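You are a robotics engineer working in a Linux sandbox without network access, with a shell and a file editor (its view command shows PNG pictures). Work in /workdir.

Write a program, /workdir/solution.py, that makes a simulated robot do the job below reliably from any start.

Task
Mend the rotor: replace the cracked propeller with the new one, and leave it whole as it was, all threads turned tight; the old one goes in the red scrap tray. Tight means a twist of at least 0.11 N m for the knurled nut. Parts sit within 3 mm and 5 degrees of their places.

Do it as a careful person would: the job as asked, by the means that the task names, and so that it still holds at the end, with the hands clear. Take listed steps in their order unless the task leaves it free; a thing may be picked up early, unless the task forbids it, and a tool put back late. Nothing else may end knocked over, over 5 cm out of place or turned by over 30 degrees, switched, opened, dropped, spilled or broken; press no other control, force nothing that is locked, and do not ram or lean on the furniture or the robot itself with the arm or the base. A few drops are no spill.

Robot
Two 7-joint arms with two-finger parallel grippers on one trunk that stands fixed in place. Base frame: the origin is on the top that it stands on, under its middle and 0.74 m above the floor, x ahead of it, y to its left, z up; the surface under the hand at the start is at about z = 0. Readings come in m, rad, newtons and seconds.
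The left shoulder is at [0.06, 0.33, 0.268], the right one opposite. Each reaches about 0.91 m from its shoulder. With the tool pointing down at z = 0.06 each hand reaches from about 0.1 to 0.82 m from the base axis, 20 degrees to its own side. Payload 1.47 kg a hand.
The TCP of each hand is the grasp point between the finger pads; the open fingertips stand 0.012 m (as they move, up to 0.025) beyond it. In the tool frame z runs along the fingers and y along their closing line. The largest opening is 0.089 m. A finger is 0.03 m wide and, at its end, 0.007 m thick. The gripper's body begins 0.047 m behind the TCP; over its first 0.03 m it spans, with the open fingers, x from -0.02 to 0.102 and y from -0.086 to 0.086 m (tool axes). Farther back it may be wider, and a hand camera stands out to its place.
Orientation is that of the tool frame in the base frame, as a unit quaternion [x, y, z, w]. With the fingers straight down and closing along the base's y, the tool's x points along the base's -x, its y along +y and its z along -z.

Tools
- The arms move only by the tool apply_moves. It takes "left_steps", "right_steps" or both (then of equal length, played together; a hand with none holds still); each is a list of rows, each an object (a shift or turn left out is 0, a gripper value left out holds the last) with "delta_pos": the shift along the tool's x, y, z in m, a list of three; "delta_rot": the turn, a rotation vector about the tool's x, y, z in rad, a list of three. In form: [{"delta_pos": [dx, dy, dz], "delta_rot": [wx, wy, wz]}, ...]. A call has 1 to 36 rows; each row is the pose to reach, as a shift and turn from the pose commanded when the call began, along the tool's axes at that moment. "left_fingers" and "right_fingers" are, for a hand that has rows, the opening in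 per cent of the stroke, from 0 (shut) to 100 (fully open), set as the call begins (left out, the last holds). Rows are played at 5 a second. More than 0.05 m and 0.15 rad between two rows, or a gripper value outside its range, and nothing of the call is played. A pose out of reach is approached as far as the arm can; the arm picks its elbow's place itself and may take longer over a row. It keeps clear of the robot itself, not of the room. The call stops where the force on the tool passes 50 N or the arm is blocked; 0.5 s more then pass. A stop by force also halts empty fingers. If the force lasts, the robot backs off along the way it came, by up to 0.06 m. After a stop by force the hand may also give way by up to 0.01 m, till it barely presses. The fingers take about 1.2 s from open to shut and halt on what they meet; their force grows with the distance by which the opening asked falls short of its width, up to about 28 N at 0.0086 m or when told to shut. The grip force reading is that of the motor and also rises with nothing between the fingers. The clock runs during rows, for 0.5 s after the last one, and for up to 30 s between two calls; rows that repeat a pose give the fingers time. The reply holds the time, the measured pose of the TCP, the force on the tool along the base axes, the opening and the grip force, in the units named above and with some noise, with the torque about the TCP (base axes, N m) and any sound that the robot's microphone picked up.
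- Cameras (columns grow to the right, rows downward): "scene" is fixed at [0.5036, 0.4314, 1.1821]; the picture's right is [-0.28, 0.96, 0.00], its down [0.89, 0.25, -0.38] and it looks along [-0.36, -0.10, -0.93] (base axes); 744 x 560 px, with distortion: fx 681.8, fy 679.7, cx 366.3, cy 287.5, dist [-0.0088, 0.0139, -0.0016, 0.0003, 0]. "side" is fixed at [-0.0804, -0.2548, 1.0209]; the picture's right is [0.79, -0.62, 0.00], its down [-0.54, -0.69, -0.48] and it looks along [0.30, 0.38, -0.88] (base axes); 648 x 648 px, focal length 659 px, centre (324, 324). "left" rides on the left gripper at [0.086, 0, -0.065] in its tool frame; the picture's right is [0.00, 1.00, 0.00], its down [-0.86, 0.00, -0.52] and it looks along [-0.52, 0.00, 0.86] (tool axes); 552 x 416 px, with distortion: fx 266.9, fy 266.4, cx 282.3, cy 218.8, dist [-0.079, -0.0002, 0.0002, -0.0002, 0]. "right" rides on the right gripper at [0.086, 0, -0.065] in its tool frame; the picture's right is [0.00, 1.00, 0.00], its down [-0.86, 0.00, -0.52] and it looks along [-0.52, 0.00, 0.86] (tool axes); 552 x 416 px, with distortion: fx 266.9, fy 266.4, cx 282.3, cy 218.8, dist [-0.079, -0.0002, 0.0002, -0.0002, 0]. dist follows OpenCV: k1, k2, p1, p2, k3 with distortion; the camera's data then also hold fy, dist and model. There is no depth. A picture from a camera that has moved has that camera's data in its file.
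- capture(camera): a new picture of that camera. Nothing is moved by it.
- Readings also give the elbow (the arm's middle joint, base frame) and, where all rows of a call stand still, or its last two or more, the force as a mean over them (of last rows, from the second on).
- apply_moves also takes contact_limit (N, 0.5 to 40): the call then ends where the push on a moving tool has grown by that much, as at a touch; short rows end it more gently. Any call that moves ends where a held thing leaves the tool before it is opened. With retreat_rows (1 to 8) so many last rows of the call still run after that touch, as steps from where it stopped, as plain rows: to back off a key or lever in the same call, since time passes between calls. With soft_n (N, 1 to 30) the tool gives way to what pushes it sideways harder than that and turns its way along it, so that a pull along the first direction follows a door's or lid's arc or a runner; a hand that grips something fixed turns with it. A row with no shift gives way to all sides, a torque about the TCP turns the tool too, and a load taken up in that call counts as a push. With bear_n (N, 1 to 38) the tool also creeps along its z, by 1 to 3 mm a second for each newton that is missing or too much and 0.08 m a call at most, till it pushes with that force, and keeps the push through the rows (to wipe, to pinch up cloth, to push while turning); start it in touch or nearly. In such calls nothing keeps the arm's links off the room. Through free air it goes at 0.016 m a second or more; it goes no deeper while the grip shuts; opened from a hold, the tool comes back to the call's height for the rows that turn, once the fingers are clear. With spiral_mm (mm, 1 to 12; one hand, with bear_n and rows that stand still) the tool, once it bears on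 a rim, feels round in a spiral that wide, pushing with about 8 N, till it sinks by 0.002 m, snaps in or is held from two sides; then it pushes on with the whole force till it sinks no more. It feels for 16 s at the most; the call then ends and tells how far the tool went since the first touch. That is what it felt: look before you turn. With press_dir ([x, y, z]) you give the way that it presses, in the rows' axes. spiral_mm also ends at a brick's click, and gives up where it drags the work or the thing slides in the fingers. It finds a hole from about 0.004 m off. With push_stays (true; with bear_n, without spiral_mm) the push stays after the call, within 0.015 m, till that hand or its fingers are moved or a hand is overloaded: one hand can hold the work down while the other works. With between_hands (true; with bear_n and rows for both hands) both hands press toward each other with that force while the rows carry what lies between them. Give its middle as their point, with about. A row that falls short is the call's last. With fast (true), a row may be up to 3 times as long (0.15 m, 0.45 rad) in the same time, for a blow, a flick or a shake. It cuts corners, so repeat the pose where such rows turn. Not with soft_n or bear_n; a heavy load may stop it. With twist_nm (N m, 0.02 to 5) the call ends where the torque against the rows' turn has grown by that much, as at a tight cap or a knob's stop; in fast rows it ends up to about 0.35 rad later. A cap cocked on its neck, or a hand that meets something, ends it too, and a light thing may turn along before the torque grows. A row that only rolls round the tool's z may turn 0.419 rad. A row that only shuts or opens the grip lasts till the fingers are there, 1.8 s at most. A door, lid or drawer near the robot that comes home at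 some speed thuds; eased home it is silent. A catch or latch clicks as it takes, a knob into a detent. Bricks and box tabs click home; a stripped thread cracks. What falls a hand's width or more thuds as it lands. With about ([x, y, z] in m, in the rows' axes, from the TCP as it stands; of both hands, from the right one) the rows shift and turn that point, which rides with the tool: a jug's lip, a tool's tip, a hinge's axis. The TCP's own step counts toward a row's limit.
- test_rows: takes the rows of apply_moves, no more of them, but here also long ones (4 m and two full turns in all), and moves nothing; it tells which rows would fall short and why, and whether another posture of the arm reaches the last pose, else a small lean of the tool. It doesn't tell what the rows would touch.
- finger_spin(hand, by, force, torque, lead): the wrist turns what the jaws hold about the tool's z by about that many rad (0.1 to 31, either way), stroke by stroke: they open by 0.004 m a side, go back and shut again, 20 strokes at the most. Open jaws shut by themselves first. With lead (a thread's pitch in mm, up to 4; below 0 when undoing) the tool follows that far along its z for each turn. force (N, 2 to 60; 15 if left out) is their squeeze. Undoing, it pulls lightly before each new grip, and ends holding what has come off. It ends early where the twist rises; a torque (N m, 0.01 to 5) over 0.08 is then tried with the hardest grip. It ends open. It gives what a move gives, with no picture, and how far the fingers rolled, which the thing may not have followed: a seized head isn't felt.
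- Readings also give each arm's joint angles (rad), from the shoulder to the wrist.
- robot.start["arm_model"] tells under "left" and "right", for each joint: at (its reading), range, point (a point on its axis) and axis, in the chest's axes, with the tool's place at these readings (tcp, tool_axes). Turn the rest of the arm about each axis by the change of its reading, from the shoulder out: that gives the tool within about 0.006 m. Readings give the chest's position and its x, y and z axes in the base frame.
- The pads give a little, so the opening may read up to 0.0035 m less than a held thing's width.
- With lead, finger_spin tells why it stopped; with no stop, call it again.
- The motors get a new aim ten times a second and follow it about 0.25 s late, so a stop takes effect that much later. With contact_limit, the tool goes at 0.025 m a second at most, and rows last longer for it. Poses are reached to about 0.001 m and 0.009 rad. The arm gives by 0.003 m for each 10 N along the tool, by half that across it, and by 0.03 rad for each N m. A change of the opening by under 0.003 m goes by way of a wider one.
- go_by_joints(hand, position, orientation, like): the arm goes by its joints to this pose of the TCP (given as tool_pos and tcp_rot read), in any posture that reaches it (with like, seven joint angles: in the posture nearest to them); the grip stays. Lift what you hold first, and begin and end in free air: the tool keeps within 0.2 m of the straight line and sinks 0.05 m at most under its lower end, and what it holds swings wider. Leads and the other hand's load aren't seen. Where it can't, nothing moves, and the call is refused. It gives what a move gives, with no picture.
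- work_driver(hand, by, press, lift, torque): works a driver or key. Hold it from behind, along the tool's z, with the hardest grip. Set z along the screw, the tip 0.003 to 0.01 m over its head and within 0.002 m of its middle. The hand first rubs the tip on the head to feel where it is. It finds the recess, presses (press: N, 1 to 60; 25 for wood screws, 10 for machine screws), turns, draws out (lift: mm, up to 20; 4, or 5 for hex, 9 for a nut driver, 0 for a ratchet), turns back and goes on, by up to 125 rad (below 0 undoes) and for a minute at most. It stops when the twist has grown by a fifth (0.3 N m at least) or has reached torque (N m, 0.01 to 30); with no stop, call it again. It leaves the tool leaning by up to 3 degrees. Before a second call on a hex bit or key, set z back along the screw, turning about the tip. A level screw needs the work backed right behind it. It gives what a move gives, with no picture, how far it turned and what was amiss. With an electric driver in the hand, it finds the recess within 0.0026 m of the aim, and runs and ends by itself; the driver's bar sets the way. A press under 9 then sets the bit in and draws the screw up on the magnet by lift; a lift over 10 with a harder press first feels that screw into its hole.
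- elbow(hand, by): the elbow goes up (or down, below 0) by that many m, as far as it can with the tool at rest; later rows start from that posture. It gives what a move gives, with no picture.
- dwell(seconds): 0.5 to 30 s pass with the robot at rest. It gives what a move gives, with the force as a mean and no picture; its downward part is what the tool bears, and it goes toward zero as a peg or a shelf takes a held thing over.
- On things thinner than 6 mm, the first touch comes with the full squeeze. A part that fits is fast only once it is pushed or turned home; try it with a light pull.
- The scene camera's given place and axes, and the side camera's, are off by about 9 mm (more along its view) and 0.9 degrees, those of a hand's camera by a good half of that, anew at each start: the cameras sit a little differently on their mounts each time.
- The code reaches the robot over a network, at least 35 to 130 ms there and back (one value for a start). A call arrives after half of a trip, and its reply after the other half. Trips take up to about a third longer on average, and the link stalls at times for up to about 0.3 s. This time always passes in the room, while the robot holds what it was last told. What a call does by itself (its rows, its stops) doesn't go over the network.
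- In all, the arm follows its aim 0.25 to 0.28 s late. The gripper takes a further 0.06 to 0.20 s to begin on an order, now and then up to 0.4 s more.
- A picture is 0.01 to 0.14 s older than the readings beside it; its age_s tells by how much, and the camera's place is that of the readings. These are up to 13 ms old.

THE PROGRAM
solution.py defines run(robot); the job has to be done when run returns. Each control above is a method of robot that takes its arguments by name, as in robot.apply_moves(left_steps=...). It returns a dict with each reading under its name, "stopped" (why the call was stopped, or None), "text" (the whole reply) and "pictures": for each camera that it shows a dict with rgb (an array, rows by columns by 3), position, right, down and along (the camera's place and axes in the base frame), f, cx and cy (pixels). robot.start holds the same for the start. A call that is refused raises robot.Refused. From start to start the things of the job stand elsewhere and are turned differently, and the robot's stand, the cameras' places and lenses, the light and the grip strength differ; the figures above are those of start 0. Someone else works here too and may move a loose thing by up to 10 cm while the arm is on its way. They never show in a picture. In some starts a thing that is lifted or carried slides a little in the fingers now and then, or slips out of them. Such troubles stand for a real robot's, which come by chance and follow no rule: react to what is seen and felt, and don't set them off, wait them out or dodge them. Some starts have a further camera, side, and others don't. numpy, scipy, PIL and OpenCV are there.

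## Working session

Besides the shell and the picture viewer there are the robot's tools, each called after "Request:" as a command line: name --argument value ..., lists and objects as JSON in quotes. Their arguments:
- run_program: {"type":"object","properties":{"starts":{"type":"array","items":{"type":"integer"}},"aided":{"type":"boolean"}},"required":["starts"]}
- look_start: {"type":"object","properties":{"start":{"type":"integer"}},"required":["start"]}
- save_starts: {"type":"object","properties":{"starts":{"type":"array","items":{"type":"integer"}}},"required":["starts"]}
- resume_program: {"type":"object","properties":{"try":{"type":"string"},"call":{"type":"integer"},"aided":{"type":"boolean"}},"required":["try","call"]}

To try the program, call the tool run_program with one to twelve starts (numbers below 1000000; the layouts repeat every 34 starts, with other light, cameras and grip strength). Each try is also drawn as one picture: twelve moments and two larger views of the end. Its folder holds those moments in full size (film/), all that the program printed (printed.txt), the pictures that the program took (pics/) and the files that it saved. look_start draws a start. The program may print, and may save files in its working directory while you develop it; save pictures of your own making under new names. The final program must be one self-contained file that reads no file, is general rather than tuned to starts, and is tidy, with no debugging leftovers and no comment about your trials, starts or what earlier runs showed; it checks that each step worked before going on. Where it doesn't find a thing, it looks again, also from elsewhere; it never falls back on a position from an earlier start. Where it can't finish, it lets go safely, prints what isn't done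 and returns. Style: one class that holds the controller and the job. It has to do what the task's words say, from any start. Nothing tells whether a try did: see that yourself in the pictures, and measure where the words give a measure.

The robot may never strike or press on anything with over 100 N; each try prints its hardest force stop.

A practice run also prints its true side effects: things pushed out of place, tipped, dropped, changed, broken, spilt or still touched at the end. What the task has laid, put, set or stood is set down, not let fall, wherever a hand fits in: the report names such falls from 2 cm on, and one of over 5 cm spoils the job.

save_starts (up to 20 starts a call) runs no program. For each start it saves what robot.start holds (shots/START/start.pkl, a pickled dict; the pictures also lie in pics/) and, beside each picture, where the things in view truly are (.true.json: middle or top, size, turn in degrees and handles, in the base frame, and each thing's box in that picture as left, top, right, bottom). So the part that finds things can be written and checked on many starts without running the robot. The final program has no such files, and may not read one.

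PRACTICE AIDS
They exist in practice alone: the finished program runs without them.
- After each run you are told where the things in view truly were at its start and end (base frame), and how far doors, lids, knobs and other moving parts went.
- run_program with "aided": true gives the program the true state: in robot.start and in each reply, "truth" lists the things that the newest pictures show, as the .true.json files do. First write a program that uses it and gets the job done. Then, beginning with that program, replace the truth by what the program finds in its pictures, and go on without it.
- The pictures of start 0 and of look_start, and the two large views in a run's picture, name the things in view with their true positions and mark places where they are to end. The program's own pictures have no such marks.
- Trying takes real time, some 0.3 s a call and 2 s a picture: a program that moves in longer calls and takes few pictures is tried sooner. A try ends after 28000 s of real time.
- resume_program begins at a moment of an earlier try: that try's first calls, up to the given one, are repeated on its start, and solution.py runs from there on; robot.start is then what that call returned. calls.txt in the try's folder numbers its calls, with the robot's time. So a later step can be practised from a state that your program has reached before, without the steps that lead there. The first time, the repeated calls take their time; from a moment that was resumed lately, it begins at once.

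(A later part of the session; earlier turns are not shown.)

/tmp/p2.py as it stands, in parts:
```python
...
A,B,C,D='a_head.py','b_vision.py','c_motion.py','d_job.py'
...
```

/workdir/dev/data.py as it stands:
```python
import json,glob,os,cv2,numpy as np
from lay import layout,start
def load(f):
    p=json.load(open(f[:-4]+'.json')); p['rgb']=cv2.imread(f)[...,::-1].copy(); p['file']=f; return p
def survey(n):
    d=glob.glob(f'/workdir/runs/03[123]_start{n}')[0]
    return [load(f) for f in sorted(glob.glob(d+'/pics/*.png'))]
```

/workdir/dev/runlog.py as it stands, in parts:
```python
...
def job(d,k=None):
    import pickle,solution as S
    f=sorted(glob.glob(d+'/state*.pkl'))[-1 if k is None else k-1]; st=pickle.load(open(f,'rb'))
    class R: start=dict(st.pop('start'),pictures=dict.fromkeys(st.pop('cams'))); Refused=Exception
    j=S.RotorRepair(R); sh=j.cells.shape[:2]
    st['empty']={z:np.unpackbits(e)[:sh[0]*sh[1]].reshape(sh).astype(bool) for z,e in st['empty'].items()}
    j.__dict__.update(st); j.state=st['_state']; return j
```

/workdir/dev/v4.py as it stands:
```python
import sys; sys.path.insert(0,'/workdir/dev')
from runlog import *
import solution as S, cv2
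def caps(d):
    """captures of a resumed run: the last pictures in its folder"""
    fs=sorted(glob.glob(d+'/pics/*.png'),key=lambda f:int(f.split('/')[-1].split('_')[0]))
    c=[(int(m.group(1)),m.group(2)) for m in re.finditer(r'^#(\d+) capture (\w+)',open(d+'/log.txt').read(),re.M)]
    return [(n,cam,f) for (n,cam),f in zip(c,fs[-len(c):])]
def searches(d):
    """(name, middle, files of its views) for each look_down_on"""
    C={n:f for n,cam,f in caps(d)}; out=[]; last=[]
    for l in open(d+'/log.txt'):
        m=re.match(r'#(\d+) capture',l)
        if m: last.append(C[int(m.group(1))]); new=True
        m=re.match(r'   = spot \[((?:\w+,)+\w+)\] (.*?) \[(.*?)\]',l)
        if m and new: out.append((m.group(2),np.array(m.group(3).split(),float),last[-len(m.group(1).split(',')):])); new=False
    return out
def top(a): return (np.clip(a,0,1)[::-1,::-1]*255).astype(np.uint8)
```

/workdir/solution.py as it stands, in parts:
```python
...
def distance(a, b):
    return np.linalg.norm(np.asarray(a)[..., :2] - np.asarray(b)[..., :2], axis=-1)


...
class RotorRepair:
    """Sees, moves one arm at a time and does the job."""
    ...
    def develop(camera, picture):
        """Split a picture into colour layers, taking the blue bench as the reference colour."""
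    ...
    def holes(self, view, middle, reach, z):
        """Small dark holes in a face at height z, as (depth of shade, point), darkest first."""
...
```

```bash
cd /workdir; n=$(grep -n ">> take_off cracked" runs/067_start2023/log.txt | head -1 | cut -d: -f1); sed -n "$n,\$p" runs/067_start2023/log.txt | cut -c1-330 | head -70
```

```text
>> take_off cracked propeller
>> lift_off cracked propeller
>> use right
#250 t=467 R n=5 {'f': 49.44} [0.5403, -0.0016, 0.169] psi -15.1 F [0.3, 1.3, 0.1] Mz 0.01 op 0.044  q 0.73 0.43 -0.16 1.65 E 0.19 -0.22 0.51
#252 t=469 R n=3  [0.4398, -0.0399, 0.1712] psi -15.1 F [1.2, 0.1, 0.8] Mz 0.0 op 0.044  q 0.80 0.09 -0.14 2.11 E 0.12 -0.28 0.55
#253 t=471 R n=7  [0.3175, 0.1057, 0.1714] psi 37.5 F [0.8, -0.8, 0.6] Mz 0.01 op 0.044  q 0.95 0.18 0.09 1.99 E 0.12 -0.24 0.55
#254 t=473 R n=9  [0.1946, 0.2499, 0.1702] psi 90.2 F [-0.1, 0.2, -0.9] Mz 0.02 op 0.044  q 1.13 0.48 0.26 1.58 E 0.12 -0.16 0.50
#255 t=478 R n=4 {'cl': 5} [0.1947, 0.2506, 0.0733] psi 90.2 F [0.3, 0.3, 0.5] Mz 0.02 op 0.044  q 1.14 0.61 0.24 1.67 E 0.14 -0.14 0.48
#256 t=479 R n=3 {'cl': 4} [0.1947, 0.2507, 0.0687] psi 90.2 F [0.1, -0.3, -0.4] Mz -0.02 op 0.044  q 1.14 0.62 0.24 1.67 E 0.14 -0.13 0.48
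>> grasp cracked propeller 0.0420
#257 t=481 R n=5 {'f': 0.0} [0.1947, 0.2508, 0.069] psi 90.2 F [-0.8, 0.3, -0.6] Mz -0.03 op 0.0258  q 1.14 0.62 0.24 1.67 E 0.14 -0.13 0.48
#258 t=486 R n=25 {'cl': 25} [0.1949, 0.2501, 0.0832] psi 90.2 F [-0.5, 0.0, 0.3] Mz 0.03 op 0.0102 ['row 21: touch'] q 1.13 0.59 0.25 1.67 E 0.13 -0.14 0.48
!! lift_off: RuntimeError the cracked propeller slipped out of the fingers
>> take_off cracked propeller
>> lift_off cracked propeller
>> use right
#260 t=487 R n=3  [0.195, 0.2497, 0.0837] psi 90.1 F [-0.5, -0.1, 0.2] Mz -0.03 op 0.0102 ['row 3: the force on the tool passed its limit at 55 N (the readings are from after the stop); c=m'] q 1.13 0.59 0.25 1.67 E 0.13 -0.14 0.48
!! lift_off: RuntimeError the arm was stopped on its way
>> take_off cracked propeller
>> lift_off cracked propeller
>> use right
#262 t=488 R n=3  [0.195, 0.2493, 0.0845] psi 90.0 F [0.0, 1.7, 0.1] Mz -0.01 op 0.0102 ['row 3: the force on the tool passed its limit at 54 N (the readings are from after the stop); c=m'] q 1.13 0.59 0.26 1.67 E 0.14 -0.14 0.48
!! lift_off: RuntimeError the arm was stopped on its way
>> take_off cracked propeller
>> lift_off cracked propeller
>> use right
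#264 t=489 R n=3  [0.195, 0.2492, 0.0847] psi 89.8 F [0.2, 0.2, 0.4] Mz -0.13 op 0.0102 ['row 3: the force on the tool passed its limit at 51 N (the readings are from after the stop); c=m'] q 1.12 0.59 0.26 1.67 E 0.14 -0.14 0.48
!! lift_off: RuntimeError the arm was stopped on its way
>> take_off cracked propeller
>> lift_off cracked propeller
>> use right
#266 t=490 R n=3  [0.1951, 0.2488, 0.0854] psi 89.8 F [-0.9, 0.8, -1.1] Mz 0.0 op 0.0102 ['row 3: the force on the tool passed its limit at 55 N (the readings are from after the stop); c=m'] q 1.12 0.59 0.26 1.67 E 0.14 -0.14 0.48
!! lift_off: RuntimeError the arm was stopped on its way
>> take_off cracked propeller
>> lift_off cracked propeller
>> use right
#268 t=492 R n=3  [0.1951, 0.2486, 0.0856] psi 89.8 F [-1.0, -0.1, -0.1] Mz -0.09 op 0.0102 ['row 3: the force on the tool passed its limit at 52 N (the readings are from after the stop); c=m'] q 1.12 0.59 0.27 1.67 E 0.14 -0.14 0.48
!! lift_off: RuntimeError the arm was stopped on its way
>> take_off cracked propeller
>> lift_off cracked propeller
>> use right
#270 t=493 R n=3  [0.195, 0.2469, 0.0897] psi 90.0 F [-1.8, -7.0, 5.4] Mz -0.03 op 0.006 ['row 3: the force on the tool passed its limit at 55 N (the readings are from after the stop); c=m'] q 1.12 0.58 0.27 1.67 E 0.14 -0.14 0.48
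!! lift_off: RuntimeError the arm was stopped on its way
>> take_off cracked propeller
>> lift_off cracked propeller
>> use right
#272 t=494 R n=3  [0.1953, 0.2469, 0.0904] psi 89.8 F [-0.6, 0.3, -0.4] Mz -0.05 op 0.006 ['row 3: the force on the tool passed its limit at 55 N (the readings are from after the stop); c=m'] q 1.11 0.58 0.27 1.66 E 0.14 -0.14 0.49
!! lift_off: RuntimeError the arm was stopped on its way
#273 t=495 R n=5 {'f': 15.73} [0.1951, 0.2467, 0.0905] psi 89.8 F [-0.6, 0.5, 0.1] Mz -0.02 op 0.0135  q 1.11 0.57 0.27 1.68 E 0.14 -0.14 0.49
#275 t=497 R n=4  [0.1945, 0.244, 0.2385] psi 89.8 F [0.4, -0.3, -1.6] Mz -0.04 op 0.0135  q 1.09 0.42 0.32 1.48 E 0.12 -0.18 0.51
```

View /workdir/runs/067_start2023/film.png

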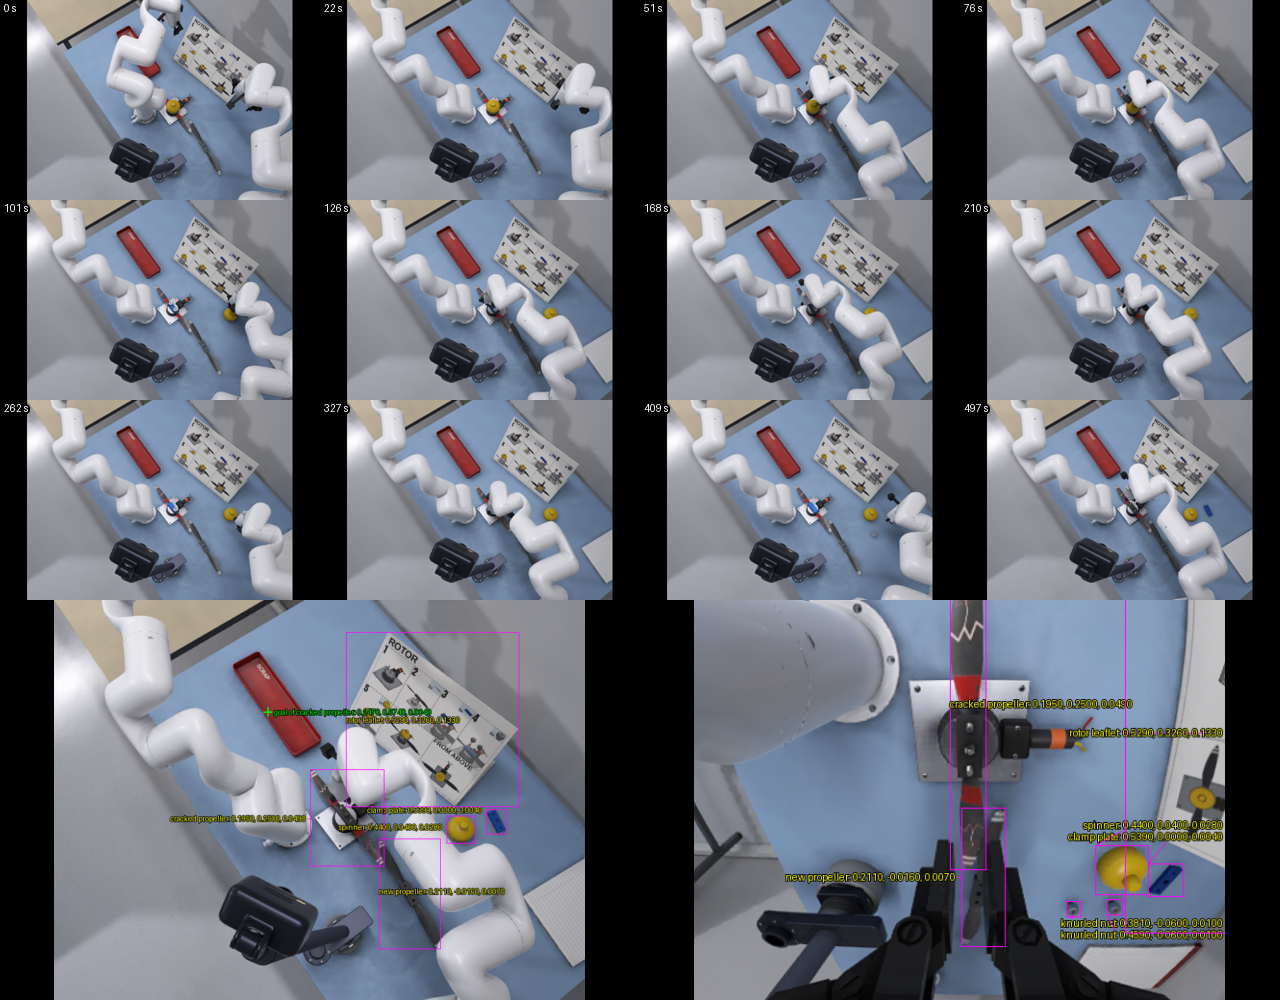

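```bash
cd /workdir; for s in 2021 2018 2022 2024 2027; do echo "== $s"; grep -n -B4 -A1 "^!! " runs/067_start$s/log.txt | cut -c1-300; done
```

```text
== 2021
420-#362 t=637 L n=8  [0.2591, 0.673, 0.1683] psi -172.9 F [-0.1, -0.2, -0.6] Mz 0.01 op 0.0259  q -0.76 -0.17 -0.28 2.40 E 0.05 0.34 0.56
421-#363 capture left
422-   = measure left tray [0.2589 0.6719 1.7   ] -> [0.2565 0.677  1.6723]
423-#365 t=640 L n=6  [0.2589, 0.6735, 0.1694] psi 168.5 F [-0.7, -0.1, 0.6] Mz -0.02 op 0.0 ['row 4 (left hand): the held thing left the tool; c=m'] q -0.73 -0.17 -0.31 2.40 E 0.05 0.34 0.57
424:!! scrap: RuntimeError the cracked propeller slipped out of the fingers
425->> scrap
--
682-#561 t=989 R n=3 {'cl': 4} [0.473, -0.0269, 0.0332] psi 135.4 F [0.4, -0.2, -0.1] Mz 0.01 op 0.0399  q 0.60 0.44 0.03 2.07 E 0.20 -0.23 0.51
683->> grasp first nut 0.0000
684-#562 t=991 R n=5 {'f': 0.0} [0.473, -0.0269, 0.0332] psi 135.4 F [-0.2, -0.2, 0.5] Mz -0.01 op 0.0002  q 0.60 0.44 0.03 2.07 E 0.20 -0.23 0.51
685-#563 t=994 R n=5 {'f': 44.83} [0.473, -0.0269, 0.0332] psi 135.4 F [0.6, -0.4, -0.4] Mz -0.01 op 0.04  q 0.60 0.44 0.03 2.07 E 0.20 -0.23 0.51
686:!! grasp: RuntimeError the first nut is not between the fingers
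687->> screw_on first nut
--
783-#646 t=1136 R n=8 {'bear_n': 3} [0.1954, 0.3215, 0.1021] psi -76.7 F [-1.9, -8.0, 3.1] Mz -0.01 op 0.0212  q 1.47 0.82 -0.16 1.21 E 0.09 -0.08 0.43
784-#647 t=1138 R n=5 {'cl': 5} [0.1954, 0.3214, 0.1021] psi -76.7 F [-1.2, -5.2, -0.2] Mz -0.01 op 0.0212 ['row 5: touch'] q 1.47 0.82 -0.16 1.22 E 0.09 -0.08 0.43
785-#648 t=1140 R n=5 {'f': 34.04} [0.1954, 0.3214, 0.102] psi -76.7 F [1.0, -0.2, 0.4] Mz -0.02 op 0.0304  q 1.47 0.82 -0.16 1.22 E 0.09 -0.08 0.43
786-#649 t=1141 R n=3  [0.1954, 0.3214, 0.102] psi -76.7 F [0.0, -1.0, 0.2] Mz 0.01 op 0.0304 ["right hand out of reach, approached as far as the arm can: row 1 (row 1: the arm would meet the robot's body; short by 0.004 m and 0.017 rad)"] q 1.47 0.82 -0.16 1.22 E 0.09 -0.08 0.43
787:!! screw_on: RuntimeError the arm was stopped on its way
788->> screw_on first nut
== 2018
463-#375 t=678 R n=5 {'cl': 5} [0.4393, -0.0991, 0.0676] psi 14.4 F [0.6, -0.1, 0.1] Mz 0.0 op 0.0436  q 0.68 0.18 -0.13 2.33 E 0.15 -0.27 0.55
464-#376 capture right
465-   = hole_pair right [ 0.4397 -0.1003  0.2475] 0.0130 0.0200 -> None
466-   = measure right new propeller [ 0.4397 -0.1003  0.2475] -> None
467:!! pick_up: RuntimeError the new propeller does not show where it was
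468->> fit new propeller
--
602-#492 t=851 R n=5  [0.4616, -0.0725, 0.4603] psi 52.5 F [1.0, 0.2, -0.3] Mz -0.05 op 0.0543  q 0.69 0.11 -0.14 1.23 E 0.13 -0.28 0.55
603-#493 t=852 R n=2  [0.4623, -0.0722, 0.4006] psi 52.5 F [0.2, -0.8, 0.3] Mz 0.06 op 0.0543  q 0.70 0.03 -0.13 1.51 E 0.11 -0.30 0.56
604-#494 t=855 R n=7  [0.524, -0.2112, 0.3991] psi 14.3 F [-0.1, 0.4, 0.0] Mz 0.01 op 0.0543  q 0.52 0.04 -0.28 1.51 E 0.12 -0.31 0.56
605-#495 t=856 L n=1  [0.3997, 0.2616, 0.4939] psi -89.5 F [0.4, 0.1, -0.3] Mz 0.0 op 0.0018  q 0.30 -0.40 -0.70 2.13 E -0.01 0.38 0.55
606:!! flip: RuntimeError the new propeller slipped out of the fingers
607->> fit new propeller
== 2022
367-   = measure left cracked propeller [ 0.161   0.08   -0.5302] 0.0000 0.0200 -> [ 0.1602  0.0792 -0.5351]
368-   = sight_load -> [-0.0007  0.0001]
369->> draw_out [0.1609 0.08   2.6112]
370-#314 t=561 L n=5  [0.1609, 0.0799, 0.1692] psi -30.3 F [-0.3, 0.2, -1.7] Mz -0.01 op 0.0002 ['row 5 (left hand): the held thing left the tool; c=m'] q 0.95 -0.68 0.23 2.79 E -0.03 0.44 0.53
371:!! pick_up: RuntimeError the cracked propeller slipped out of the fingers
372->> scrap
== 2024
531-   = measure right first nut [0.1991 0.02   1.0512] 0.0000 0.0050 -> [0.1994 0.0199 1.0512]
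532-   = sight_load -> [-0.0005  0.0002]
533-#429 t=781 R n=5  [0.1989, 0.0198, 0.1696] psi 60.3 F [0.3, -0.4, -0.2] Mz 0.02 op 0.0213  q 1.30 -0.24 -0.10 2.47 E 0.06 -0.35 0.56
534-#431 t=783 R n=5  [0.1972, 0.1434, 0.1697] psi 30.9 F [0.3, 0.5, -0.7] Mz 0.01 op 0.0 ['heard: thud', 'row 5: the held thing left the tool; c=m'] q 1.30 0.14 -0.01 2.04 E 0.09 -0.24 0.55
535:!! reach_nut: RuntimeError the first nut slipped out of the fingers
536->> screw_on first nut
== 2027
194-#164 t=259 R n=3  [0.1951, 0.322, 0.1696] psi 51.4 F [0.9, 0.4, -0.6] Mz -0.01 op 0.0214  q 1.19 0.78 0.31 1.11 E 0.14 -0.10 0.44
195-#166 t=262 R n=7  [0.2573, 0.1701, 0.1699] psi -4.2 F [-0.2, -0.1, -0.1] Mz 0.02 op 0.0214  q 1.05 0.28 0.16 1.86 E 0.12 -0.21 0.54
196-#167 t=264 R n=7  [0.3195, 0.0197, 0.1705] psi -60.2 F [0.4, 0.1, 0.2] Mz 0.01 op 0.0214  q 0.92 -0.04 0.01 2.27 E 0.09 -0.30 0.56
197-#168 t=266 R n=9  [0.482, 0.054, 0.1696] psi -60.3 F [-0.1, 0.3, -0.2] Mz -0.05 op 0.0 ['heard: thud', 'row 8: the held thing left the tool; c=m'] q 0.78 0.39 -0.05 1.71 E 0.17 -0.22 0.52
198:!! park: RuntimeError the first nut slipped out of the fingers
199->> take_off first nut
--
776-   = measure right second nut [ 0.4793 -0.0197 -0.5233] 0.0000 0.0050 -> [ 0.4795 -0.0191 -0.5233]
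777-   = sight_load -> [ 0.0006 -0.0002]
778-#656 t=1134 R n=5  [0.4789, -0.019, 0.1686] psi -30.0 F [-0.8, -0.4, 0.0] Mz -0.01 op 0.0217  q 1.03 0.25 -0.42 1.93 E 0.14 -0.24 0.54
779-#658 t=1137 R n=5  [0.3692, 0.0315, 0.17] psi -22.3 F [0.2, 0.4, 0.0] Mz 0.01 op 0.0001 ['heard: thud', 'row 5: the held thing left the tool; c=m'] q 1.17 0.09 -0.31 2.12 E 0.11 -0.27 0.56
780:!! reach_nut: RuntimeError the second nut slipped out of the fingers
781->> screw_on second nut
```

```bash
cd /workdir; for d in runs/067_*; do echo $(basename $d) $(grep "calibrate <lambda>.* 0.0825" $d/log.txt | sed 's/.*->//') $(grep "= sight_load" $d/log.txt | sed 's/.*->//' | tr -d '\n' | sed 's/  */ /g' | cut -c1-220); done; grep -c "spiral" runs/067_*/log.txt
```

```text
067_start2018 [ 0.2448 0.2 -1.5736] [0.0006 0.0004] [-0.0011 0.0002] [-0.0234 0.0004] [0.0014 0.0001] [-0.0009 0.0001] [-0.0009 0.0002] [-0.0005 0. ] [-0.0001 0. ] [0.0001 0.0001] [0.0001 0.0004] [0.0007 0.0004] [0.0009 0.0003] [0. 0.] [0. 0.]
067_start2019 [ 0.2449 0.2501 -1.5745] [-0.0002 -0. ] [-0.001 -0.0001] [-0.0007 -0.0001] [-0.0004 0. ] [-0. -0.] [ 0.0002 -0.0001] [0.0002 0.0001] [-0.0002 -0. ] [-0.0002 0. ] [0. 0.] [0. 0.]
067_start2020 [ 0.2448 0.2501 -1.5731] [-0.0012 -0.0002] [ 0.001 -0.0001] [0.0011 0. ] [-0.0011 0.0003] [-0.0008 0.0001] [0.0009 0.0003] [0.001 0.0001] [-0.0004 0.0001] [-0.0022 0.0001] [0. 0.] [0. 0.]
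067_start2021 [ 0.1948 0.3002 -1.5588] [ 0.0012 -0.0003] [ 0.0004 -0.0003] [ 0.0007 -0.0003] [ 0.0123 -0.0001] [ 0.0128 -0.0001] [0.0003 0.0002] [0.0028 0.0001] [-0.0008 0.0001] [-0.0011 0.0002] [-0.001 0.0002] [-0.0007 0. ] [0. 0.] [0. 0.]
067_start2022 [ 0.245 0.3 -1.5777] [-0.0007 0.0001] [-0.001 0.0001] [-0.0002 -0.0001] [0.0006 0.0004] [0.0009 0. ] [0.0004 0.0002] [ 0.0006 -0.0002] [0.0004 0.0001] [0.0006 0.0002] [0.0002 0.0004] [0.0003 0.0004] [0. 0.] [0. 0.]
067_start2023 [ 0.1949 0.2502 -1.5686]
067_start2024 [ 0.1949 0.2502 -1.567 ] [-0.0002 -0.0002] [-0.0002 -0.0003] [-0.0004 0. ] [0.0022 0.0001] [-0.0009 -0.0005] [-0.001 -0.0004] [-0.0005 0.0002] [ 0.0005 -0.0002] [0.0003 0. ] [-0.001 -0.0005] [0.0004 0.0002] [ 0.0006 -0.0001] [0. 0.] [0. 0.]
067_start2025 [ 0.2446 0.3002 -1.576 ] [0.0003 0.0001] [-0.0018 -0.0001] [-0.0016 -0.0002] [-0.001 -0.0001] [-0.0011 -0.0003] [-0.0014 0.0002] [-0.0009 -0.0001] [-0.0014 -0.0001] [-0.0011 -0. ] [0. 0.] [0. 0.]
067_start2026 [ 0.1949 0.2501 -1.5741] [-0.0004 0. ] [0.0004 0. ] [0.0014 0.0001] [0.0015 0.0001] [-0.0014 -0.0002] [0.003 0.0001] [-0.0006 0.0005] [-0.0004 0.0002] [-0.002 0.0005] [-0.002 0.0002] [0. 0.] [0. 0.]
067_start2027 [ 0.1948 0.2999 -1.5705] [-0.0006 0.0003] [-0.0012 0.0003] [ 0.0109 -0.0002] [ 0.0112 -0.0003] [-0.0004 -0.0001] [-0.0007 -0.0002] [ 0. -0.0004] [-0.0002 -0.0002] [ 0.0006 -0.0002] [ 0.0002 -0.0001] [-0. -0.0001] [0. 0.] [0. 0.]
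067_start2028 [ 0.2448 0.3 -1.5785] [ 0.0003 -0. ] [0.0002 0. ] [ 0.0005 -0.0002] [-0.0014 0.0003] [-0.0012 -0. ] [ 0.0002 -0. ] [ 0.0004 -0.0002] [-0.0003 -0.0001] [-0. -0.0001] [0. 0.] [0. 0.]
067_start2029 [ 0.1949 0.3002 -1.5771] [0. 0.0003] [0.0003 0.0004] [0.0115 0.0003] [0.0118 0.0002] [0.0014 0.0004] [0.0018 0.0002] [-0.0005 0.0001] [-0.0004 0.0002] [-0.0013 -0. ] [-0.0011 -0. ] [0. 0.] [0. 0.]
runs/067_start2018/log.txt:3
runs/067_start2019/log.txt:2
runs/067_start2020/log.txt:0
runs/067_start2021/log.txt:2
runs/067_start2022/log.txt:3
runs/067_start2023/log.txt:0
runs/067_start2024/log.txt:2
runs/067_start2025/log.txt:1
runs/067_start2026/log.txt:1
runs/067_start2027/log.txt:3
runs/067_start2028/log.txt:2
runs/067_start2029/log.txt:1
```

```bash
cd /workdir; sed -n 395,800p runs/067_start2018/log.txt | grep -v "^#.*capture" | grep -v "^#[0-9]* t=[0-9]* \(elbow\|go_by\)\?[LR] n=[0-9]*  \[.*op [0-9.]*  q" | cut -c1-200 | head -120
```

```text
   = hole_pair left [0.1847 0.6181 1.1956] 0.0170 0.0200 -> [[0.1775 0.5987] [0.1937 0.6398]]
   = measure left cracked propeller [0.1847 0.6181 1.1956] 0.0040 -> [0.1856 0.6193 1.1947]
>> fit new propeller
>> pick_up new propeller
>> use left
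#332 t=603 L n=5 {'f': 49.44} [0.1851, 0.6178, 0.1701] psi 68.7 F [-0.3, 0.2, 0.4] Mz -0.02 op 0.0436  q -0.61 -0.54 -0.53 2.65 E -0.05 0.29 0.54
#334 t=605 elbowL n=0 {'by': 0.2} [0.185, 0.6177, 0.1699] psi 68.7 F [0.2, 0.9, -0.2] Mz 0.01 op 0.0436 ['left hand out of reach, approached as far as the arm can: row 1'] q -0.75 -0.51 -0.39 2.66 E -
#338 t=611 elbowL n=0 {'by': 0.2} [0.2596, 0.2307, 0.1718] psi 62.9 F [0.0, 0.6, 0.4] Mz -0.01 op 0.0436 ['left hand out of reach, approached as far as the arm can: row 1'] q 0.25 -0.92 0.20 2.90 E -0
#340 t=614 elbowL n=0 {'by': 0.2} [0.2585, 0.0808, 0.1698] psi 61.8 F [0.0, 0.7, 0.3] Mz -0.02 op 0.0436 ['left hand out of reach, approached as far as the arm can: row 1'] q 0.52 -0.48 0.37 2.65 E -0
   = hole_pair left [ 0.2575 -0.069   1.05  ] 0.0130 0.0200 -> [[ 0.2545 -0.0752] [ 0.2769 -0.0376]]
   = measure left new propeller [ 0.2575 -0.069   1.05  ] -> [ 0.2657 -0.0564  1.0333]
   = stripe left [ 0.2657 -0.0564  1.0333] -> 0.93867326
#343 t=621 L n=5 {'cl': 5} [0.2652, -0.0549, 0.0686] psi 59.2 F [-0.5, 0.3, -0.2] Mz 0.0 op 0.0436  q 0.52 0.19 0.55 2.36 E 0.13 0.26 0.55
   = hole_pair left [ 0.2657 -0.0564  1.0333] 0.0130 0.0200 -> [[ 0.2546 -0.0758] [ 0.2772 -0.0377]]
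   = measure left new propeller [ 0.2657 -0.0564  1.0333] -> [ 0.2659 -0.0567  1.0343]
   = stripe left [ 0.2659 -0.0567  1.0343] -> 0.86202085
#346 t=625 L n=2 {'cl': 5} [0.2649, -0.0566, 0.0295] psi 59.1 F [0.6, -0.4, 0.2] Mz 0.01 op 0.0436  q 0.57 0.30 0.49 2.36 E 0.16 0.24 0.53
#347 t=626 L n=3 {'cl': 4} [0.2664, -0.0566, 0.026] psi 59.2 F [-0.4, 0.0, 0.5] Mz -0.01 op 0.0436  q 0.57 0.31 0.48 2.36 E 0.16 0.24 0.53
>> grasp new propeller 0.0000
#348 t=628 L n=5 {'f': 0.0} [0.2665, -0.0563, 0.0261] psi 59.3 F [0.1, 0.0, -0.7] Mz -0.02 op 0.0262  q 0.58 0.31 0.48 2.36 E 0.16 0.24 0.53
   = hole_pair left [ 0.2658 -0.0567  1.0343] 0.0130 0.0200 -> [[ 0.2548 -0.0766] [ 0.2776 -0.0381]]
   = measure left new propeller [ 0.2658 -0.0567  1.0343] 0.0000 0.0200 -> [ 0.2662 -0.0574  1.0361]
   = sight_load -> [-0.0011  0.0002]
>> draw_out [ 0.2659 -0.0567  1.0343]
>> park
   = free_places new propeller {'left', 'right'} -> [[ 0.44  -0.1    0.259],[ 0.4    -0.12    0.5208],[ 0.48  -0.1    0.259],[ 0.44   -0.14   -0.0028],[ 0.4   -0.16   0.259]]
>> set_down
>> lower 0.0000
#354 t=642 L n=5 {'cl': 4} [0.4405, -0.0997, 0.0384] psi 14.9 F [0.3, 0.3, -0.6] Mz 0.02 op 0.0262  q 0.48 0.64 0.41 1.78 E 0.24 0.21 0.47
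#355 t=645 L n=33 {'cl': 3} [0.4404, -0.1001, 0.0261] psi 14.9 F [0.1, 0.4, 1.3] Mz 0.02 op 0.0262 ['row 11 (left hand): touch'] q 0.49 0.66 0.40 1.78 E 0.24 0.21 0.47
#356 t=647 L n=5 {'f': 49.44} [0.4403, -0.1, 0.026] psi 14.9 F [0.0, 0.0, -0.1] Mz 0.02 op 0.0437  q 0.49 0.66 0.40 1.78 E 0.24 0.21 0.47
   = hole_pair left [ 0.4402 -0.1     0.2592] 0.0130 0.0200 -> [[ 0.4183 -0.106 ] [ 0.4607 -0.095 ]]
   = measure left new propeller [ 0.4402 -0.1     0.2592] -> [ 0.4395 -0.1005  0.2535]
   = stripe left [ 0.4395 -0.1005  0.2535] -> 0.8345052
>> pick_up new propeller
>> use right
#361 t=652 elbowL n=0 {'by': 0.2} [0.4409, -0.1015, 0.1702] psi 14.9 F [0.4, -0.5, 0.4] Mz 0.01 op 0.0437 ['left hand out of reach, approached as far as the arm can: row 1'] q 0.46 0.44 0.47 1.67 E 0.
#369 t=668 R n=5 {'f': 49.44} [0.5252, -0.2092, 0.4005] psi 14.4 F [0.7, 0.8, 0.2] Mz 0.03 op 0.0436  q 0.60 0.05 -0.36 1.49 E 0.12 -0.31 0.56
   = hole_pair right [ 0.4395 -0.1005  0.2535] 0.0130 0.0200 -> [[ 0.4185 -0.1057] [ 0.4609 -0.095 ]]
   = measure right new propeller [ 0.4395 -0.1005  0.2535] -> [ 0.4397 -0.1003  0.2475]
   = stripe right [ 0.4397 -0.1003  0.2475] -> 0.84684384
#375 t=678 R n=5 {'cl': 5} [0.4393, -0.0991, 0.0676] psi 14.4 F [0.6, -0.1, 0.1] Mz 0.0 op 0.0436  q 0.68 0.18 -0.13 2.33 E 0.15 -0.27 0.55
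   = hole_pair right [ 0.4397 -0.1003  0.2475] 0.0130 0.0200 -> None
   = measure right new propeller [ 0.4397 -0.1003  0.2475] -> None
!! pick_up: RuntimeError the new propeller does not show where it was
>> fit new propeller
>> retrieve new propeller
>> grope new propeller
#378 t=682 R n=5 {'f': 100.0} [0.4398, -0.0976, 0.1693] psi 14.4 F [0.9, 0.4, 0.0] Mz 0.03 op 0.0883  q 0.68 -0.01 -0.13 2.23 E 0.10 -0.30 0.56
   = spot [right,right,right,right] new propeller [ 0.4397 -0.1003] 0.2500 0.0000 -> [0.7940,[ 0.5278 -0.0535  0.3   ]]
   = spot [right,right,right,right] new propeller [ 0.4397 -0.1003] 0.2500 0.0150 -> [0.5704,[ 0.5247 -0.0594  0.3   ]]
   = search new propeller -> [[ 0.5278 -0.0535  0.3   ],0.0000]
>> use right
   = locate new propeller -> [[ 0.5278 -0.0535  0.3   ],0.0000,slim]
#393 t=705 R n=5 {'f': 49.44} [0.4397, -0.0986, 0.3216] psi 166.1 F [0.4, -0.1, 0.3] Mz 0.0 op 0.0444  q 0.87 -0.13 -0.30 1.90 E 0.08 -0.33 0.57
#399 t=712 R n=5 {'f': 49.44} [0.4929, -0.0662, 0.1714] psi -162.9 F [0.7, -0.1, -0.1] Mz 0.01 op 0.0444  q 0.80 0.19 -0.26 1.98 E 0.15 -0.27 0.55
#400 t=719 R n=5 {'cl': 5} [0.4932, -0.0638, 0.0262] psi -162.9 F [0.2, 0.1, -0.4] Mz -0.01 op 0.0444  q 0.79 0.46 -0.24 2.08 E 0.19 -0.21 0.51
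#401 t=720 R n=3 {'cl': 4} [0.4928, -0.0633, 0.0237] psi -162.9 F [0.3, -0.2, 1.4] Mz 0.0 op 0.0444  q 0.70 0.46 -0.15 2.09 E 0.20 -0.22 0.51
>> grasp new propeller -0.0120
#402 t=722 R n=5 {'f': 0.0} [0.4928, -0.0628, 0.0253] psi -162.9 F [-1.3, -1.2, 7.6] Mz -0.01 op 0.0264  q 0.70 0.45 -0.15 2.09 E 0.20 -0.22 0.51
#403 t=727 R n=20 {'cl': 8} [0.4916, -0.0643, 0.0525] psi -162.8 F [0.6, 0.4, -0.7] Mz 0.0 op 0.0264  q 0.70 0.39 -0.16 2.09 E 0.19 -0.23 0.52
>> park
   = free_places new propeller {'right'} -> [[ 0.38   -0.12   -0.0028],[ 0.42  -0.1    0.259],[ 0.46  -0.1    0.259],[ 0.46   -0.14    6.0186],[ 0.3    -0.02    0.7826]]
>> set_down
>> lower 0.0000
#410 t=742 R n=4 {'cl': 4} [0.38, -0.1196, 0.0491] psi 179.7 F [0.6, 0.4, -0.8] Mz 0.01 op 0.0264  q 0.74 0.07 -0.15 2.56 E 0.11 -0.29 0.55
#411 t=746 R n=33 {'cl': 3} [0.3798, -0.1191, 0.0252] psi 179.7 F [-0.1, 0.7, 0.6] Mz 0.0 op 0.0264 ['row 20: touch'] q 0.73 0.14 -0.14 2.57 E 0.14 -0.27 0.55
#412 t=748 R n=5 {'f': 49.89} [0.3798, -0.1191, 0.0252] psi 179.7 F [1.0, 0.2, -0.3] Mz -0.03 op 0.0446  q 0.73 0.14 -0.14 2.57 E 0.14 -0.27 0.55
>> pick_up new propeller
>> use right
#415 t=753 R n=5 {'f': 49.44} [0.379, -0.1204, 0.1718] psi 179.7 F [0.1, -0.4, 0.3] Mz 0.01 op 0.0446  q 0.71 -0.22 -0.13 2.44 E 0.05 -0.35 0.56
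   = hole_pair right [ 0.38   -0.12    3.1385] 0.0130 0.0200 -> [[ 0.4178 -0.121 ] [ 0.3812 -0.1295]]
   = measure right new propeller [ 0.38   -0.12    3.1385] -> [ 0.3995 -0.1253  3.372 ]
   = stripe right [ 0.3995 -0.1253  3.372 ] -> 0.0
>> use right
#419 t=756 R n=5 {'f': 49.44} [0.3795, -0.1192, 0.1707] psi 179.7 F [-0.4, 0.4, -0.5] Mz -0.01 op 0.0446  q 0.71 -0.22 -0.13 2.44 E 0.05 -0.34 0.56
   = hole_pair right [ 0.3995 -0.1253  3.372 ] 0.0130 0.0200 -> [[ 0.4183 -0.1208] [ 0.3816 -0.1302]]
   = measure right new propeller [ 0.3995 -0.1253  3.372 ] -> [ 0.4    -0.1255  3.3921]
   = stripe right [ 0.4    -0.1255  3.3921] -> 0.0
#425 t=765 R n=5 {'cl': 5} [0.4001, -0.1248, 0.068] psi -165.5 F [0.4, 0.7, 0.6] Mz 0.04 op 0.0446  q 0.71 0.05 -0.17 2.51 E 0.11 -0.29 0.56
   = hole_pair right [ 0.4    -0.1255  3.3921] 0.0130 0.0200 -> [[ 0.4162 -0.1208] [ 0.3791 -0.1303]]
   = measure right new propeller [ 0.4    -0.1255  3.3921] -> [ 0.3976 -0.1255  3.3905]
   = stripe right [ 0.3976 -0.1255  3.3905] -> 0.0
#428 t=769 R n=2 {'cl': 5} [0.3968, -0.125, 0.0304] psi -165.5 F [-0.3, -0.4, 0.1] Mz 0.0 op 0.0446  q 0.70 0.15 -0.15 2.53 E 0.14 -0.28 0.55
#429 t=770 R n=3 {'cl': 4} [0.3967, -0.1249, 0.0263] psi -165.5 F [-0.4, 0.0, 0.9] Mz 0.03 op 0.0446  q 0.70 0.17 -0.15 2.53 E 0.14 -0.27 0.55
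>> grasp new propeller 0.0000
#430 t=772 R n=5 {'f': 0.0} [0.3976, -0.1254, 0.0267] psi -165.5 F [0.1, -1.0, 0.9] Mz -0.01 op 0.0259  q 0.70 0.17 -0.14 2.52 E 0.14 -0.27 0.55
   = hole_pair right [ 0.3976 -0.1254  3.3909] 0.0130 0.0200 -> [[ 0.4409 -0.1137] [ 0.3994 -0.1247]]
   = measure right new propeller [ 0.3976 -0.1254  3.3909] 0.0000 0.0200 -> [ 0.4202 -0.1192  3.3989]
   = sight_load -> [-0.0234  0.0004]
>> draw_out [ 0.3976 -0.1255  3.3905]
>> flip new propeller
#452 t=800 L n=5 {'f': 60.67} [0.3655, 0.4786, 0.4181] psi 179.8 F [0.2, 0.2, -0.5] Mz -0.01 op 0.0542  q -0.69 -0.43 0.17 1.90 E 0.01 0.28 0.56
#474 t=832 L n=6 {'cl': 5} [0.4005, 0.1031, 0.4919] psi -108.4 F [-0.8, -0.4, 0.2] Mz -0.01 op 0.0542  q 0.42 -0.49 -0.37 2.35 E -0.02 0.39 0.55
#475 t=834 L n=5 {'f': 0.0} [0.3998, 0.102, 0.4926] psi -153.6 F [-3.7, 0.0, -0.5] Mz -0.07 op 0.0269  q 0.42 -0.49 -0.37 2.35 E -0.02 0.38 0.55
#476 t=836 R n=5 {'f': 60.67} [0.4005, 0.0647, 0.4593] psi 31.0 F [0.0, 0.2, 1.3] Mz 0.01 op 0.0543  q 0.93 -0.31 -0.37 2.28 E 0.05 -0.38 0.56
!! flip: RuntimeError the new propeller slipped out of the fingers
>> fit new propeller
>> retrieve new propeller
>> grope new propeller
#496 t=859 L n=5 {'f': 100.0} [0.3997, 0.2616, 0.4941] psi -89.5 F [0.3, 0.3, -0.7] Mz -0.01 op 0.0887 ['heard: thud, thud'] q 0.30 -0.40 -0.70 2.13 E -0.00 0.38 0.55
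   = spot [left,left,left,left] new propeller [0.4    0.2624] 0.2500 0.0000 -> [0.6095,[0.4247 0.0334 1.8   ]]
   = spot [left,left,left,left] new propeller [0.4    0.2624] 0.2500 0.0150 -> [0.4342,[0.4239 0.0571 1.8   ]]
   = search new propeller -> [[0.4247 0.0334 1.8   ],0.0000]
>> use left
   = locate new propeller -> [[0.4247 0.0334 1.8   ],0.0000,slim]
#526 t=894 L n=5 {'f': 49.44} [0.4526, 0.2517, 0.3191] psi 123.6 F [0.1, -0.4, -0.5] Mz 0.0 op 0.0436  q -0.18 -0.29 0.32 2.06 E 0.03 0.31 0.56
#532 t=904 L n=5 {'f': 49.44} [0.4336, -0.0026, 0.1716] psi 103.1 F [0.4, -0.9, -0.1] Mz -0.02 op 0.0436  q 0.12 0.19 0.64 2.02 E 0.15 0.29 0.55
#533 t=910 L n=5 {'cl': 5} [0.4334, -0.0033, 0.0354] psi 103.1 F [0.2, -0.1, 0.5] Mz 0.02 op 0.0436 ['row 5 (left hand): touch'] q 0.21 0.47 0.53 2.11 E 0.22 0.27 0.51
>> grasp new propeller -0.0120
#534 t=913 L n=5 {'f': 0.0} [0.434, -0.0032, 0.0371] psi 103.1 F [0.7, 0.0, 0.8] Mz -0.03 op 0.0249  q 0.21 0.46 0.53 2.11 E 0.22 0.27 0.51
#535 t=917 L n=20 {'cl': 8} [0.4335, -0.0033, 0.0671] psi 103.2 F [-0.6, -0.5, -0.5] Mz 0.03 op 0.0249  q 0.19 0.39 0.56 2.10 E 0.20 0.27 0.52
>> park
   = free_places new propeller {'left', 'right'} -> [[ 0.38   -0.12   -0.0028],[ 0.42  -0.1    0.259],[ 0.46  -0.1    0.259],[ 0.46   -0.14    6.0186],[ 0.3    -0.02    0.7826]]
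#541 t=927 elbowL n=0 {'by': 0.2} [0.3792, -0.1207, 0.3215] psi 0.2 F [-0.5, 0.0, -0.7] Mz 0.02 op 0.025 ['left hand out of reach, approached as far as the arm can: row 1'] q 0.42 0.32 0.66 1.44 E 0.1
>> set_down
>> lower 0.0000
#543 t=934 L n=4 {'cl': 4} [0.3803, -0.1198, 0.065] psi -0.3 F [-0.2, -0.1, 0.3] Mz 0.03 op 0.0248  q 0.48 0.55 0.52 1.88 E 0.22 0.22 0.49
#544 t=939 L n=33 {'cl': 3} [0.3798, -0.1202, 0.0368] psi -0.3 F [-0.4, -0.7, 0.9] Mz 0.01 op 0.0253 ['row 21 (left hand): touch'] q 0.50 0.60 0.49 1.89 E 0.22 0.21 0.49
#545 t=941 L n=5 {'f': 48.65} [0.3798, -0.1202, 0.0368] psi -0.3 F [0.7, 0.0, 0.4] Mz 0.0 op 0.0432  q 0.50 0.60 0.49 1.89 E 0.22 0.21 0.49
```

View /workdir/runs/067_start2018/film.png

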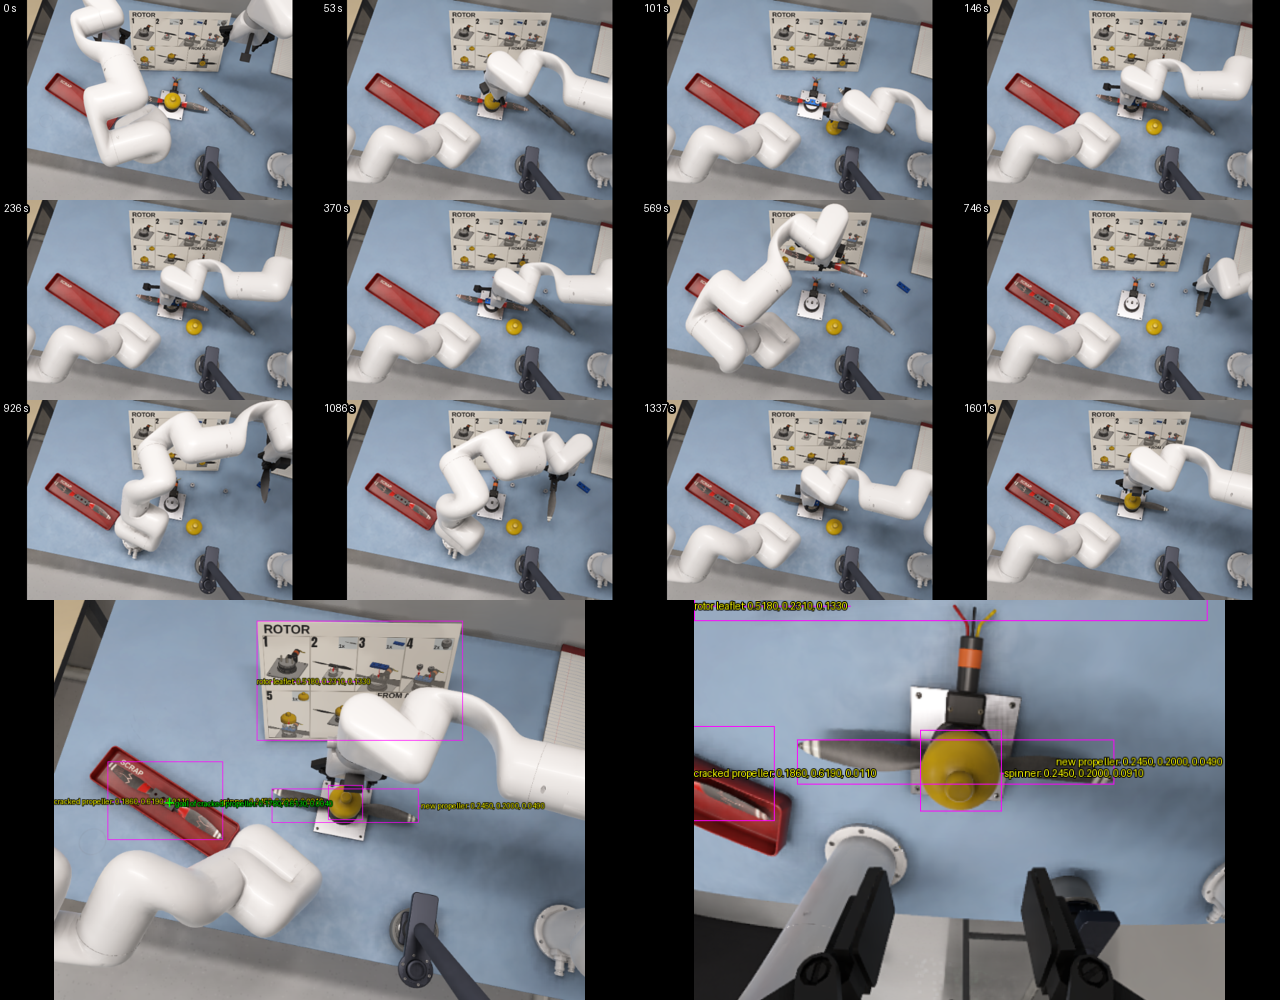

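```bash
cd /workdir/dev; cat runlog.py | head -50; cat > holes3.py <<'E'
from v4 import caps
import solution as S, cv2, re, json, sys, numpy as np
from multiprocessing import Pool
np.set_printoptions(precision=2, suppress=True, linewidth=200)
def view_of(cam,f):
    j=json.load(open(f.replace('.png','.json'))); j['rgb']=cv2.imread(f)[...,::-1]
    return S.RotorRepair.develop(cam,j)
def one(run):
    d='/workdir/runs/'+run; C={n:f for n,c,f in caps(d)}; job=S.RotorRepair.__new__(S.RotorRepair); job.mount={}; out=[]; hand='right'
    L=open(d+'/log.txt').read().split('\n')
    for i,l in enumerate(L):
        m=re.match(r'#(\d+) capture (\w+)',l)
        if m: n,hand=int(m[1]),m[2]
        if l.startswith('   mount'): job.mount[hand]=np.array(l.split('[')[1][:-1].split(),float)/1000
        m=re.match(r'   = hole_pair \w+ \[(.*?)\] ([-\d.]+) ([-\d.]+) -> \[\[(.*?)\] \[(.*?)\]\]',l)
        if m and 'measure' in L[i+1]:
            g=np.array(m[1].split(),float); a,b=np.array(m[4].split(),float),np.array(m[5].split(),float)
            hs=job.holes(view_of(hand,C[n]),g,0.022+float(m[3]),float(m[2]))
            near=lambda p: min(hs,key=lambda h:S.distance(h[1],p))
            ha,hb=near(a),near(b); hm=near((ha[1]+hb[1])/2)
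            out.append((run,n,L[i+1].split()[3],float(m[2]),round(ha[0],2),round(hb[0],2),round(hm[0],2),round(1000*S.distance(hm[1],(ha[1]+hb[1])/2),1),round(1000*S.distance(a,b),1),len(hs)))
    return out
if __name__=='__main__':
    R=sum(Pool(6).map(one,sys.argv[1:]),[])
    print(len(R),'middle hole offset pct',np.percentile([r[7] for r in R],[50,90,95,98]),'shade',np.percentile([r[6] for r in R],[1,5,50]))
    for r in R:
        if r[7]>2 or r[6]<0.3: print(r)
E
python3 holes3.py $(cd ../runs; ls -d 067_* 063_* 065_* 055_* 059_*)
```

```text
"""captures of a run with the true places known at that time"""
import re,glob,json,numpy as np,sys
sys.path.insert(0,'/workdir/dev'); sys.path.insert(0,'/workdir')
from data import load
def captures(d):
    fs=[f for f in sorted(glob.glob(d+'/pics/*.png'),key=lambda f:int(f.split('/')[-1].split('_')[0])) if not f.split('/')[-1].startswith('000')]
    L=open(d+'/log.txt').read().split('\n'); out=[]; step=''; mount={}; hand='right'
    for i,l in enumerate(L):
        if l.startswith('>>'): step=l
        m=re.match(r'#(\d+) capture (\w+)',l)
        if m:
            hand=m.group(2); after=[]
            for k in L[i+1:]:
                if not k.startswith('   '): break
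                after.append(k)
            out.append(dict(call=int(m.group(1)),cam=hand,step=step,after=after,mount=dict(mount),line=i))
        if l.startswith('   mount'): mount[hand]=np.array(l.split('[')[1].strip(' ]').split(),float)/1000
    assert len(out)==len(fs),(len(out),len(fs))
    for o,f in zip(out,fs): o['file']=f
    return out
def job(d,k=None):
    import pickle,solution as S
    f=sorted(glob.glob(d+'/state*.pkl'))[-1 if k is None else k-1]; st=pickle.load(open(f,'rb'))
    class R: start=dict(st.pop('start'),pictures=dict.fromkeys(st.pop('cams'))); Refused=Exception
    j=S.RotorRepair(R); sh=j.cells.shape[:2]
    st['empty']={z:np.unpackbits(e)[:sh[0]*sh[1]].reshape(sh).astype(bool) for z,e in st['empty'].items()}
    j.__dict__.update(st); j.state=st['_state']; return j
475 middle hole offset pct [0.4  1.5  1.93 2.4 ] shade [0.31 0.44 0.94]
('055_start105', 276, 'cracked', 0.013, 0.36, 0.49, 0.29, np.float64(1.8), np.float64(44.5), 4)
('055_start105', 299, 'cracked', 0.0126, 0.6, 0.38, 0.22, np.float64(0.1), np.float64(45.4), 5)
('055_start105', 337, 'new', 0.013, 1.13, 0.82, 0.68, np.float64(2.1), np.float64(43.2), 4)
('055_start106', 286, 'cracked', 0.013, 0.77, 0.95, 0.62, np.float64(2.1), np.float64(45.4), 5)
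('055_start108', 367, 'new', 0.0139, 0.55, 0.52, 0.22, np.float64(0.3), np.float64(43.5), 6)
('055_start109', 283, 'new', 0.013, 1.41, 0.78, 0.69, np.float64(2.1), np.float64(43.4), 5)
('059_start114', 421, 'new', 0.013, 0.64, 1.22, 0.73, np.float64(2.4), np.float64(43.5), 5)
('059_start118', 666, 'new', 0.013, 0.5, 0.69, 0.44, np.float64(2.4), np.float64(44.0), 4)
('059_start119', 389, 'cracked', 0.013, 0.54, 0.56, 0.42, np.float64(2.1), np.float64(45.4), 4)
('059_start120', 421, 'new', 0.013, 1.07, 0.83, 0.63, np.float64(2.4), np.float64(44.1), 5)
('059_start123', 523, 'cracked', 0.0129, 0.64, 0.19, 0.64, np.float64(22.8), np.float64(45.6), 3)
('063_start2013', 296, 'new', 0.013, 1.06, 0.75, 0.59, np.float64(2.1), np.float64(44.1), 4)
('063_start2013', 344, 'new', 0.013, 0.72, 0.43, 0.56, np.float64(2.2), np.float64(43.8), 6)
('065_start120', 420, 'new', 0.013, 1.19, 0.74, 0.52, np.float64(2.2), np.float64(44.3), 4)
('065_start120', 675, 'new', 0.013, 1.15, 0.69, 1.1, np.float64(4.8), np.float64(38.1), 4)
('067_start2018', 418, 'new', 0.013, 0.83, 0.51, 0.64, np.float64(6.9), np.float64(37.6), 4)
('067_start2018', 424, 'new', 0.013, 0.77, 0.4, 0.64, np.float64(7.0), np.float64(37.9), 5)
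('067_start2018', 426, 'new', 0.013, 0.96, 0.63, 0.85, np.float64(6.3), np.float64(38.3), 5)
('067_start2018', 662, 'new', 0.013, 1.04, 0.7, 0.93, np.float64(4.5), np.float64(37.3), 4)
('067_start2021', 415, 'cracked', 0.013, 0.85, 0.81, 0.81, np.float64(11.2), np.float64(40.6), 3)
('067_start2026', 291, 'cracked', 0.013, 0.56, 0.46, 0.55, np.float64(2.4), np.float64(46.2), 4)
('067_start2026', 351, 'new', 0.013, 1.47, 0.81, 0.72, np.float64(2.1), np.float64(43.6), 4)
('067_start2026', 391, 'new', 0.013, 0.64, 0.91, 0.24, np.float64(0.6), np.float64(44.2), 7)
('067_start2029', 315, 'cracked', 0.013, 0.6, 0.28, 0.44, np.float64(2.1), np.float64(45.8), 4)
('067_start2029', 402, 'new', 0.013, 0.71, 0.6, 0.49, np.float64(2.2), np.float64(43.0), 4)
```

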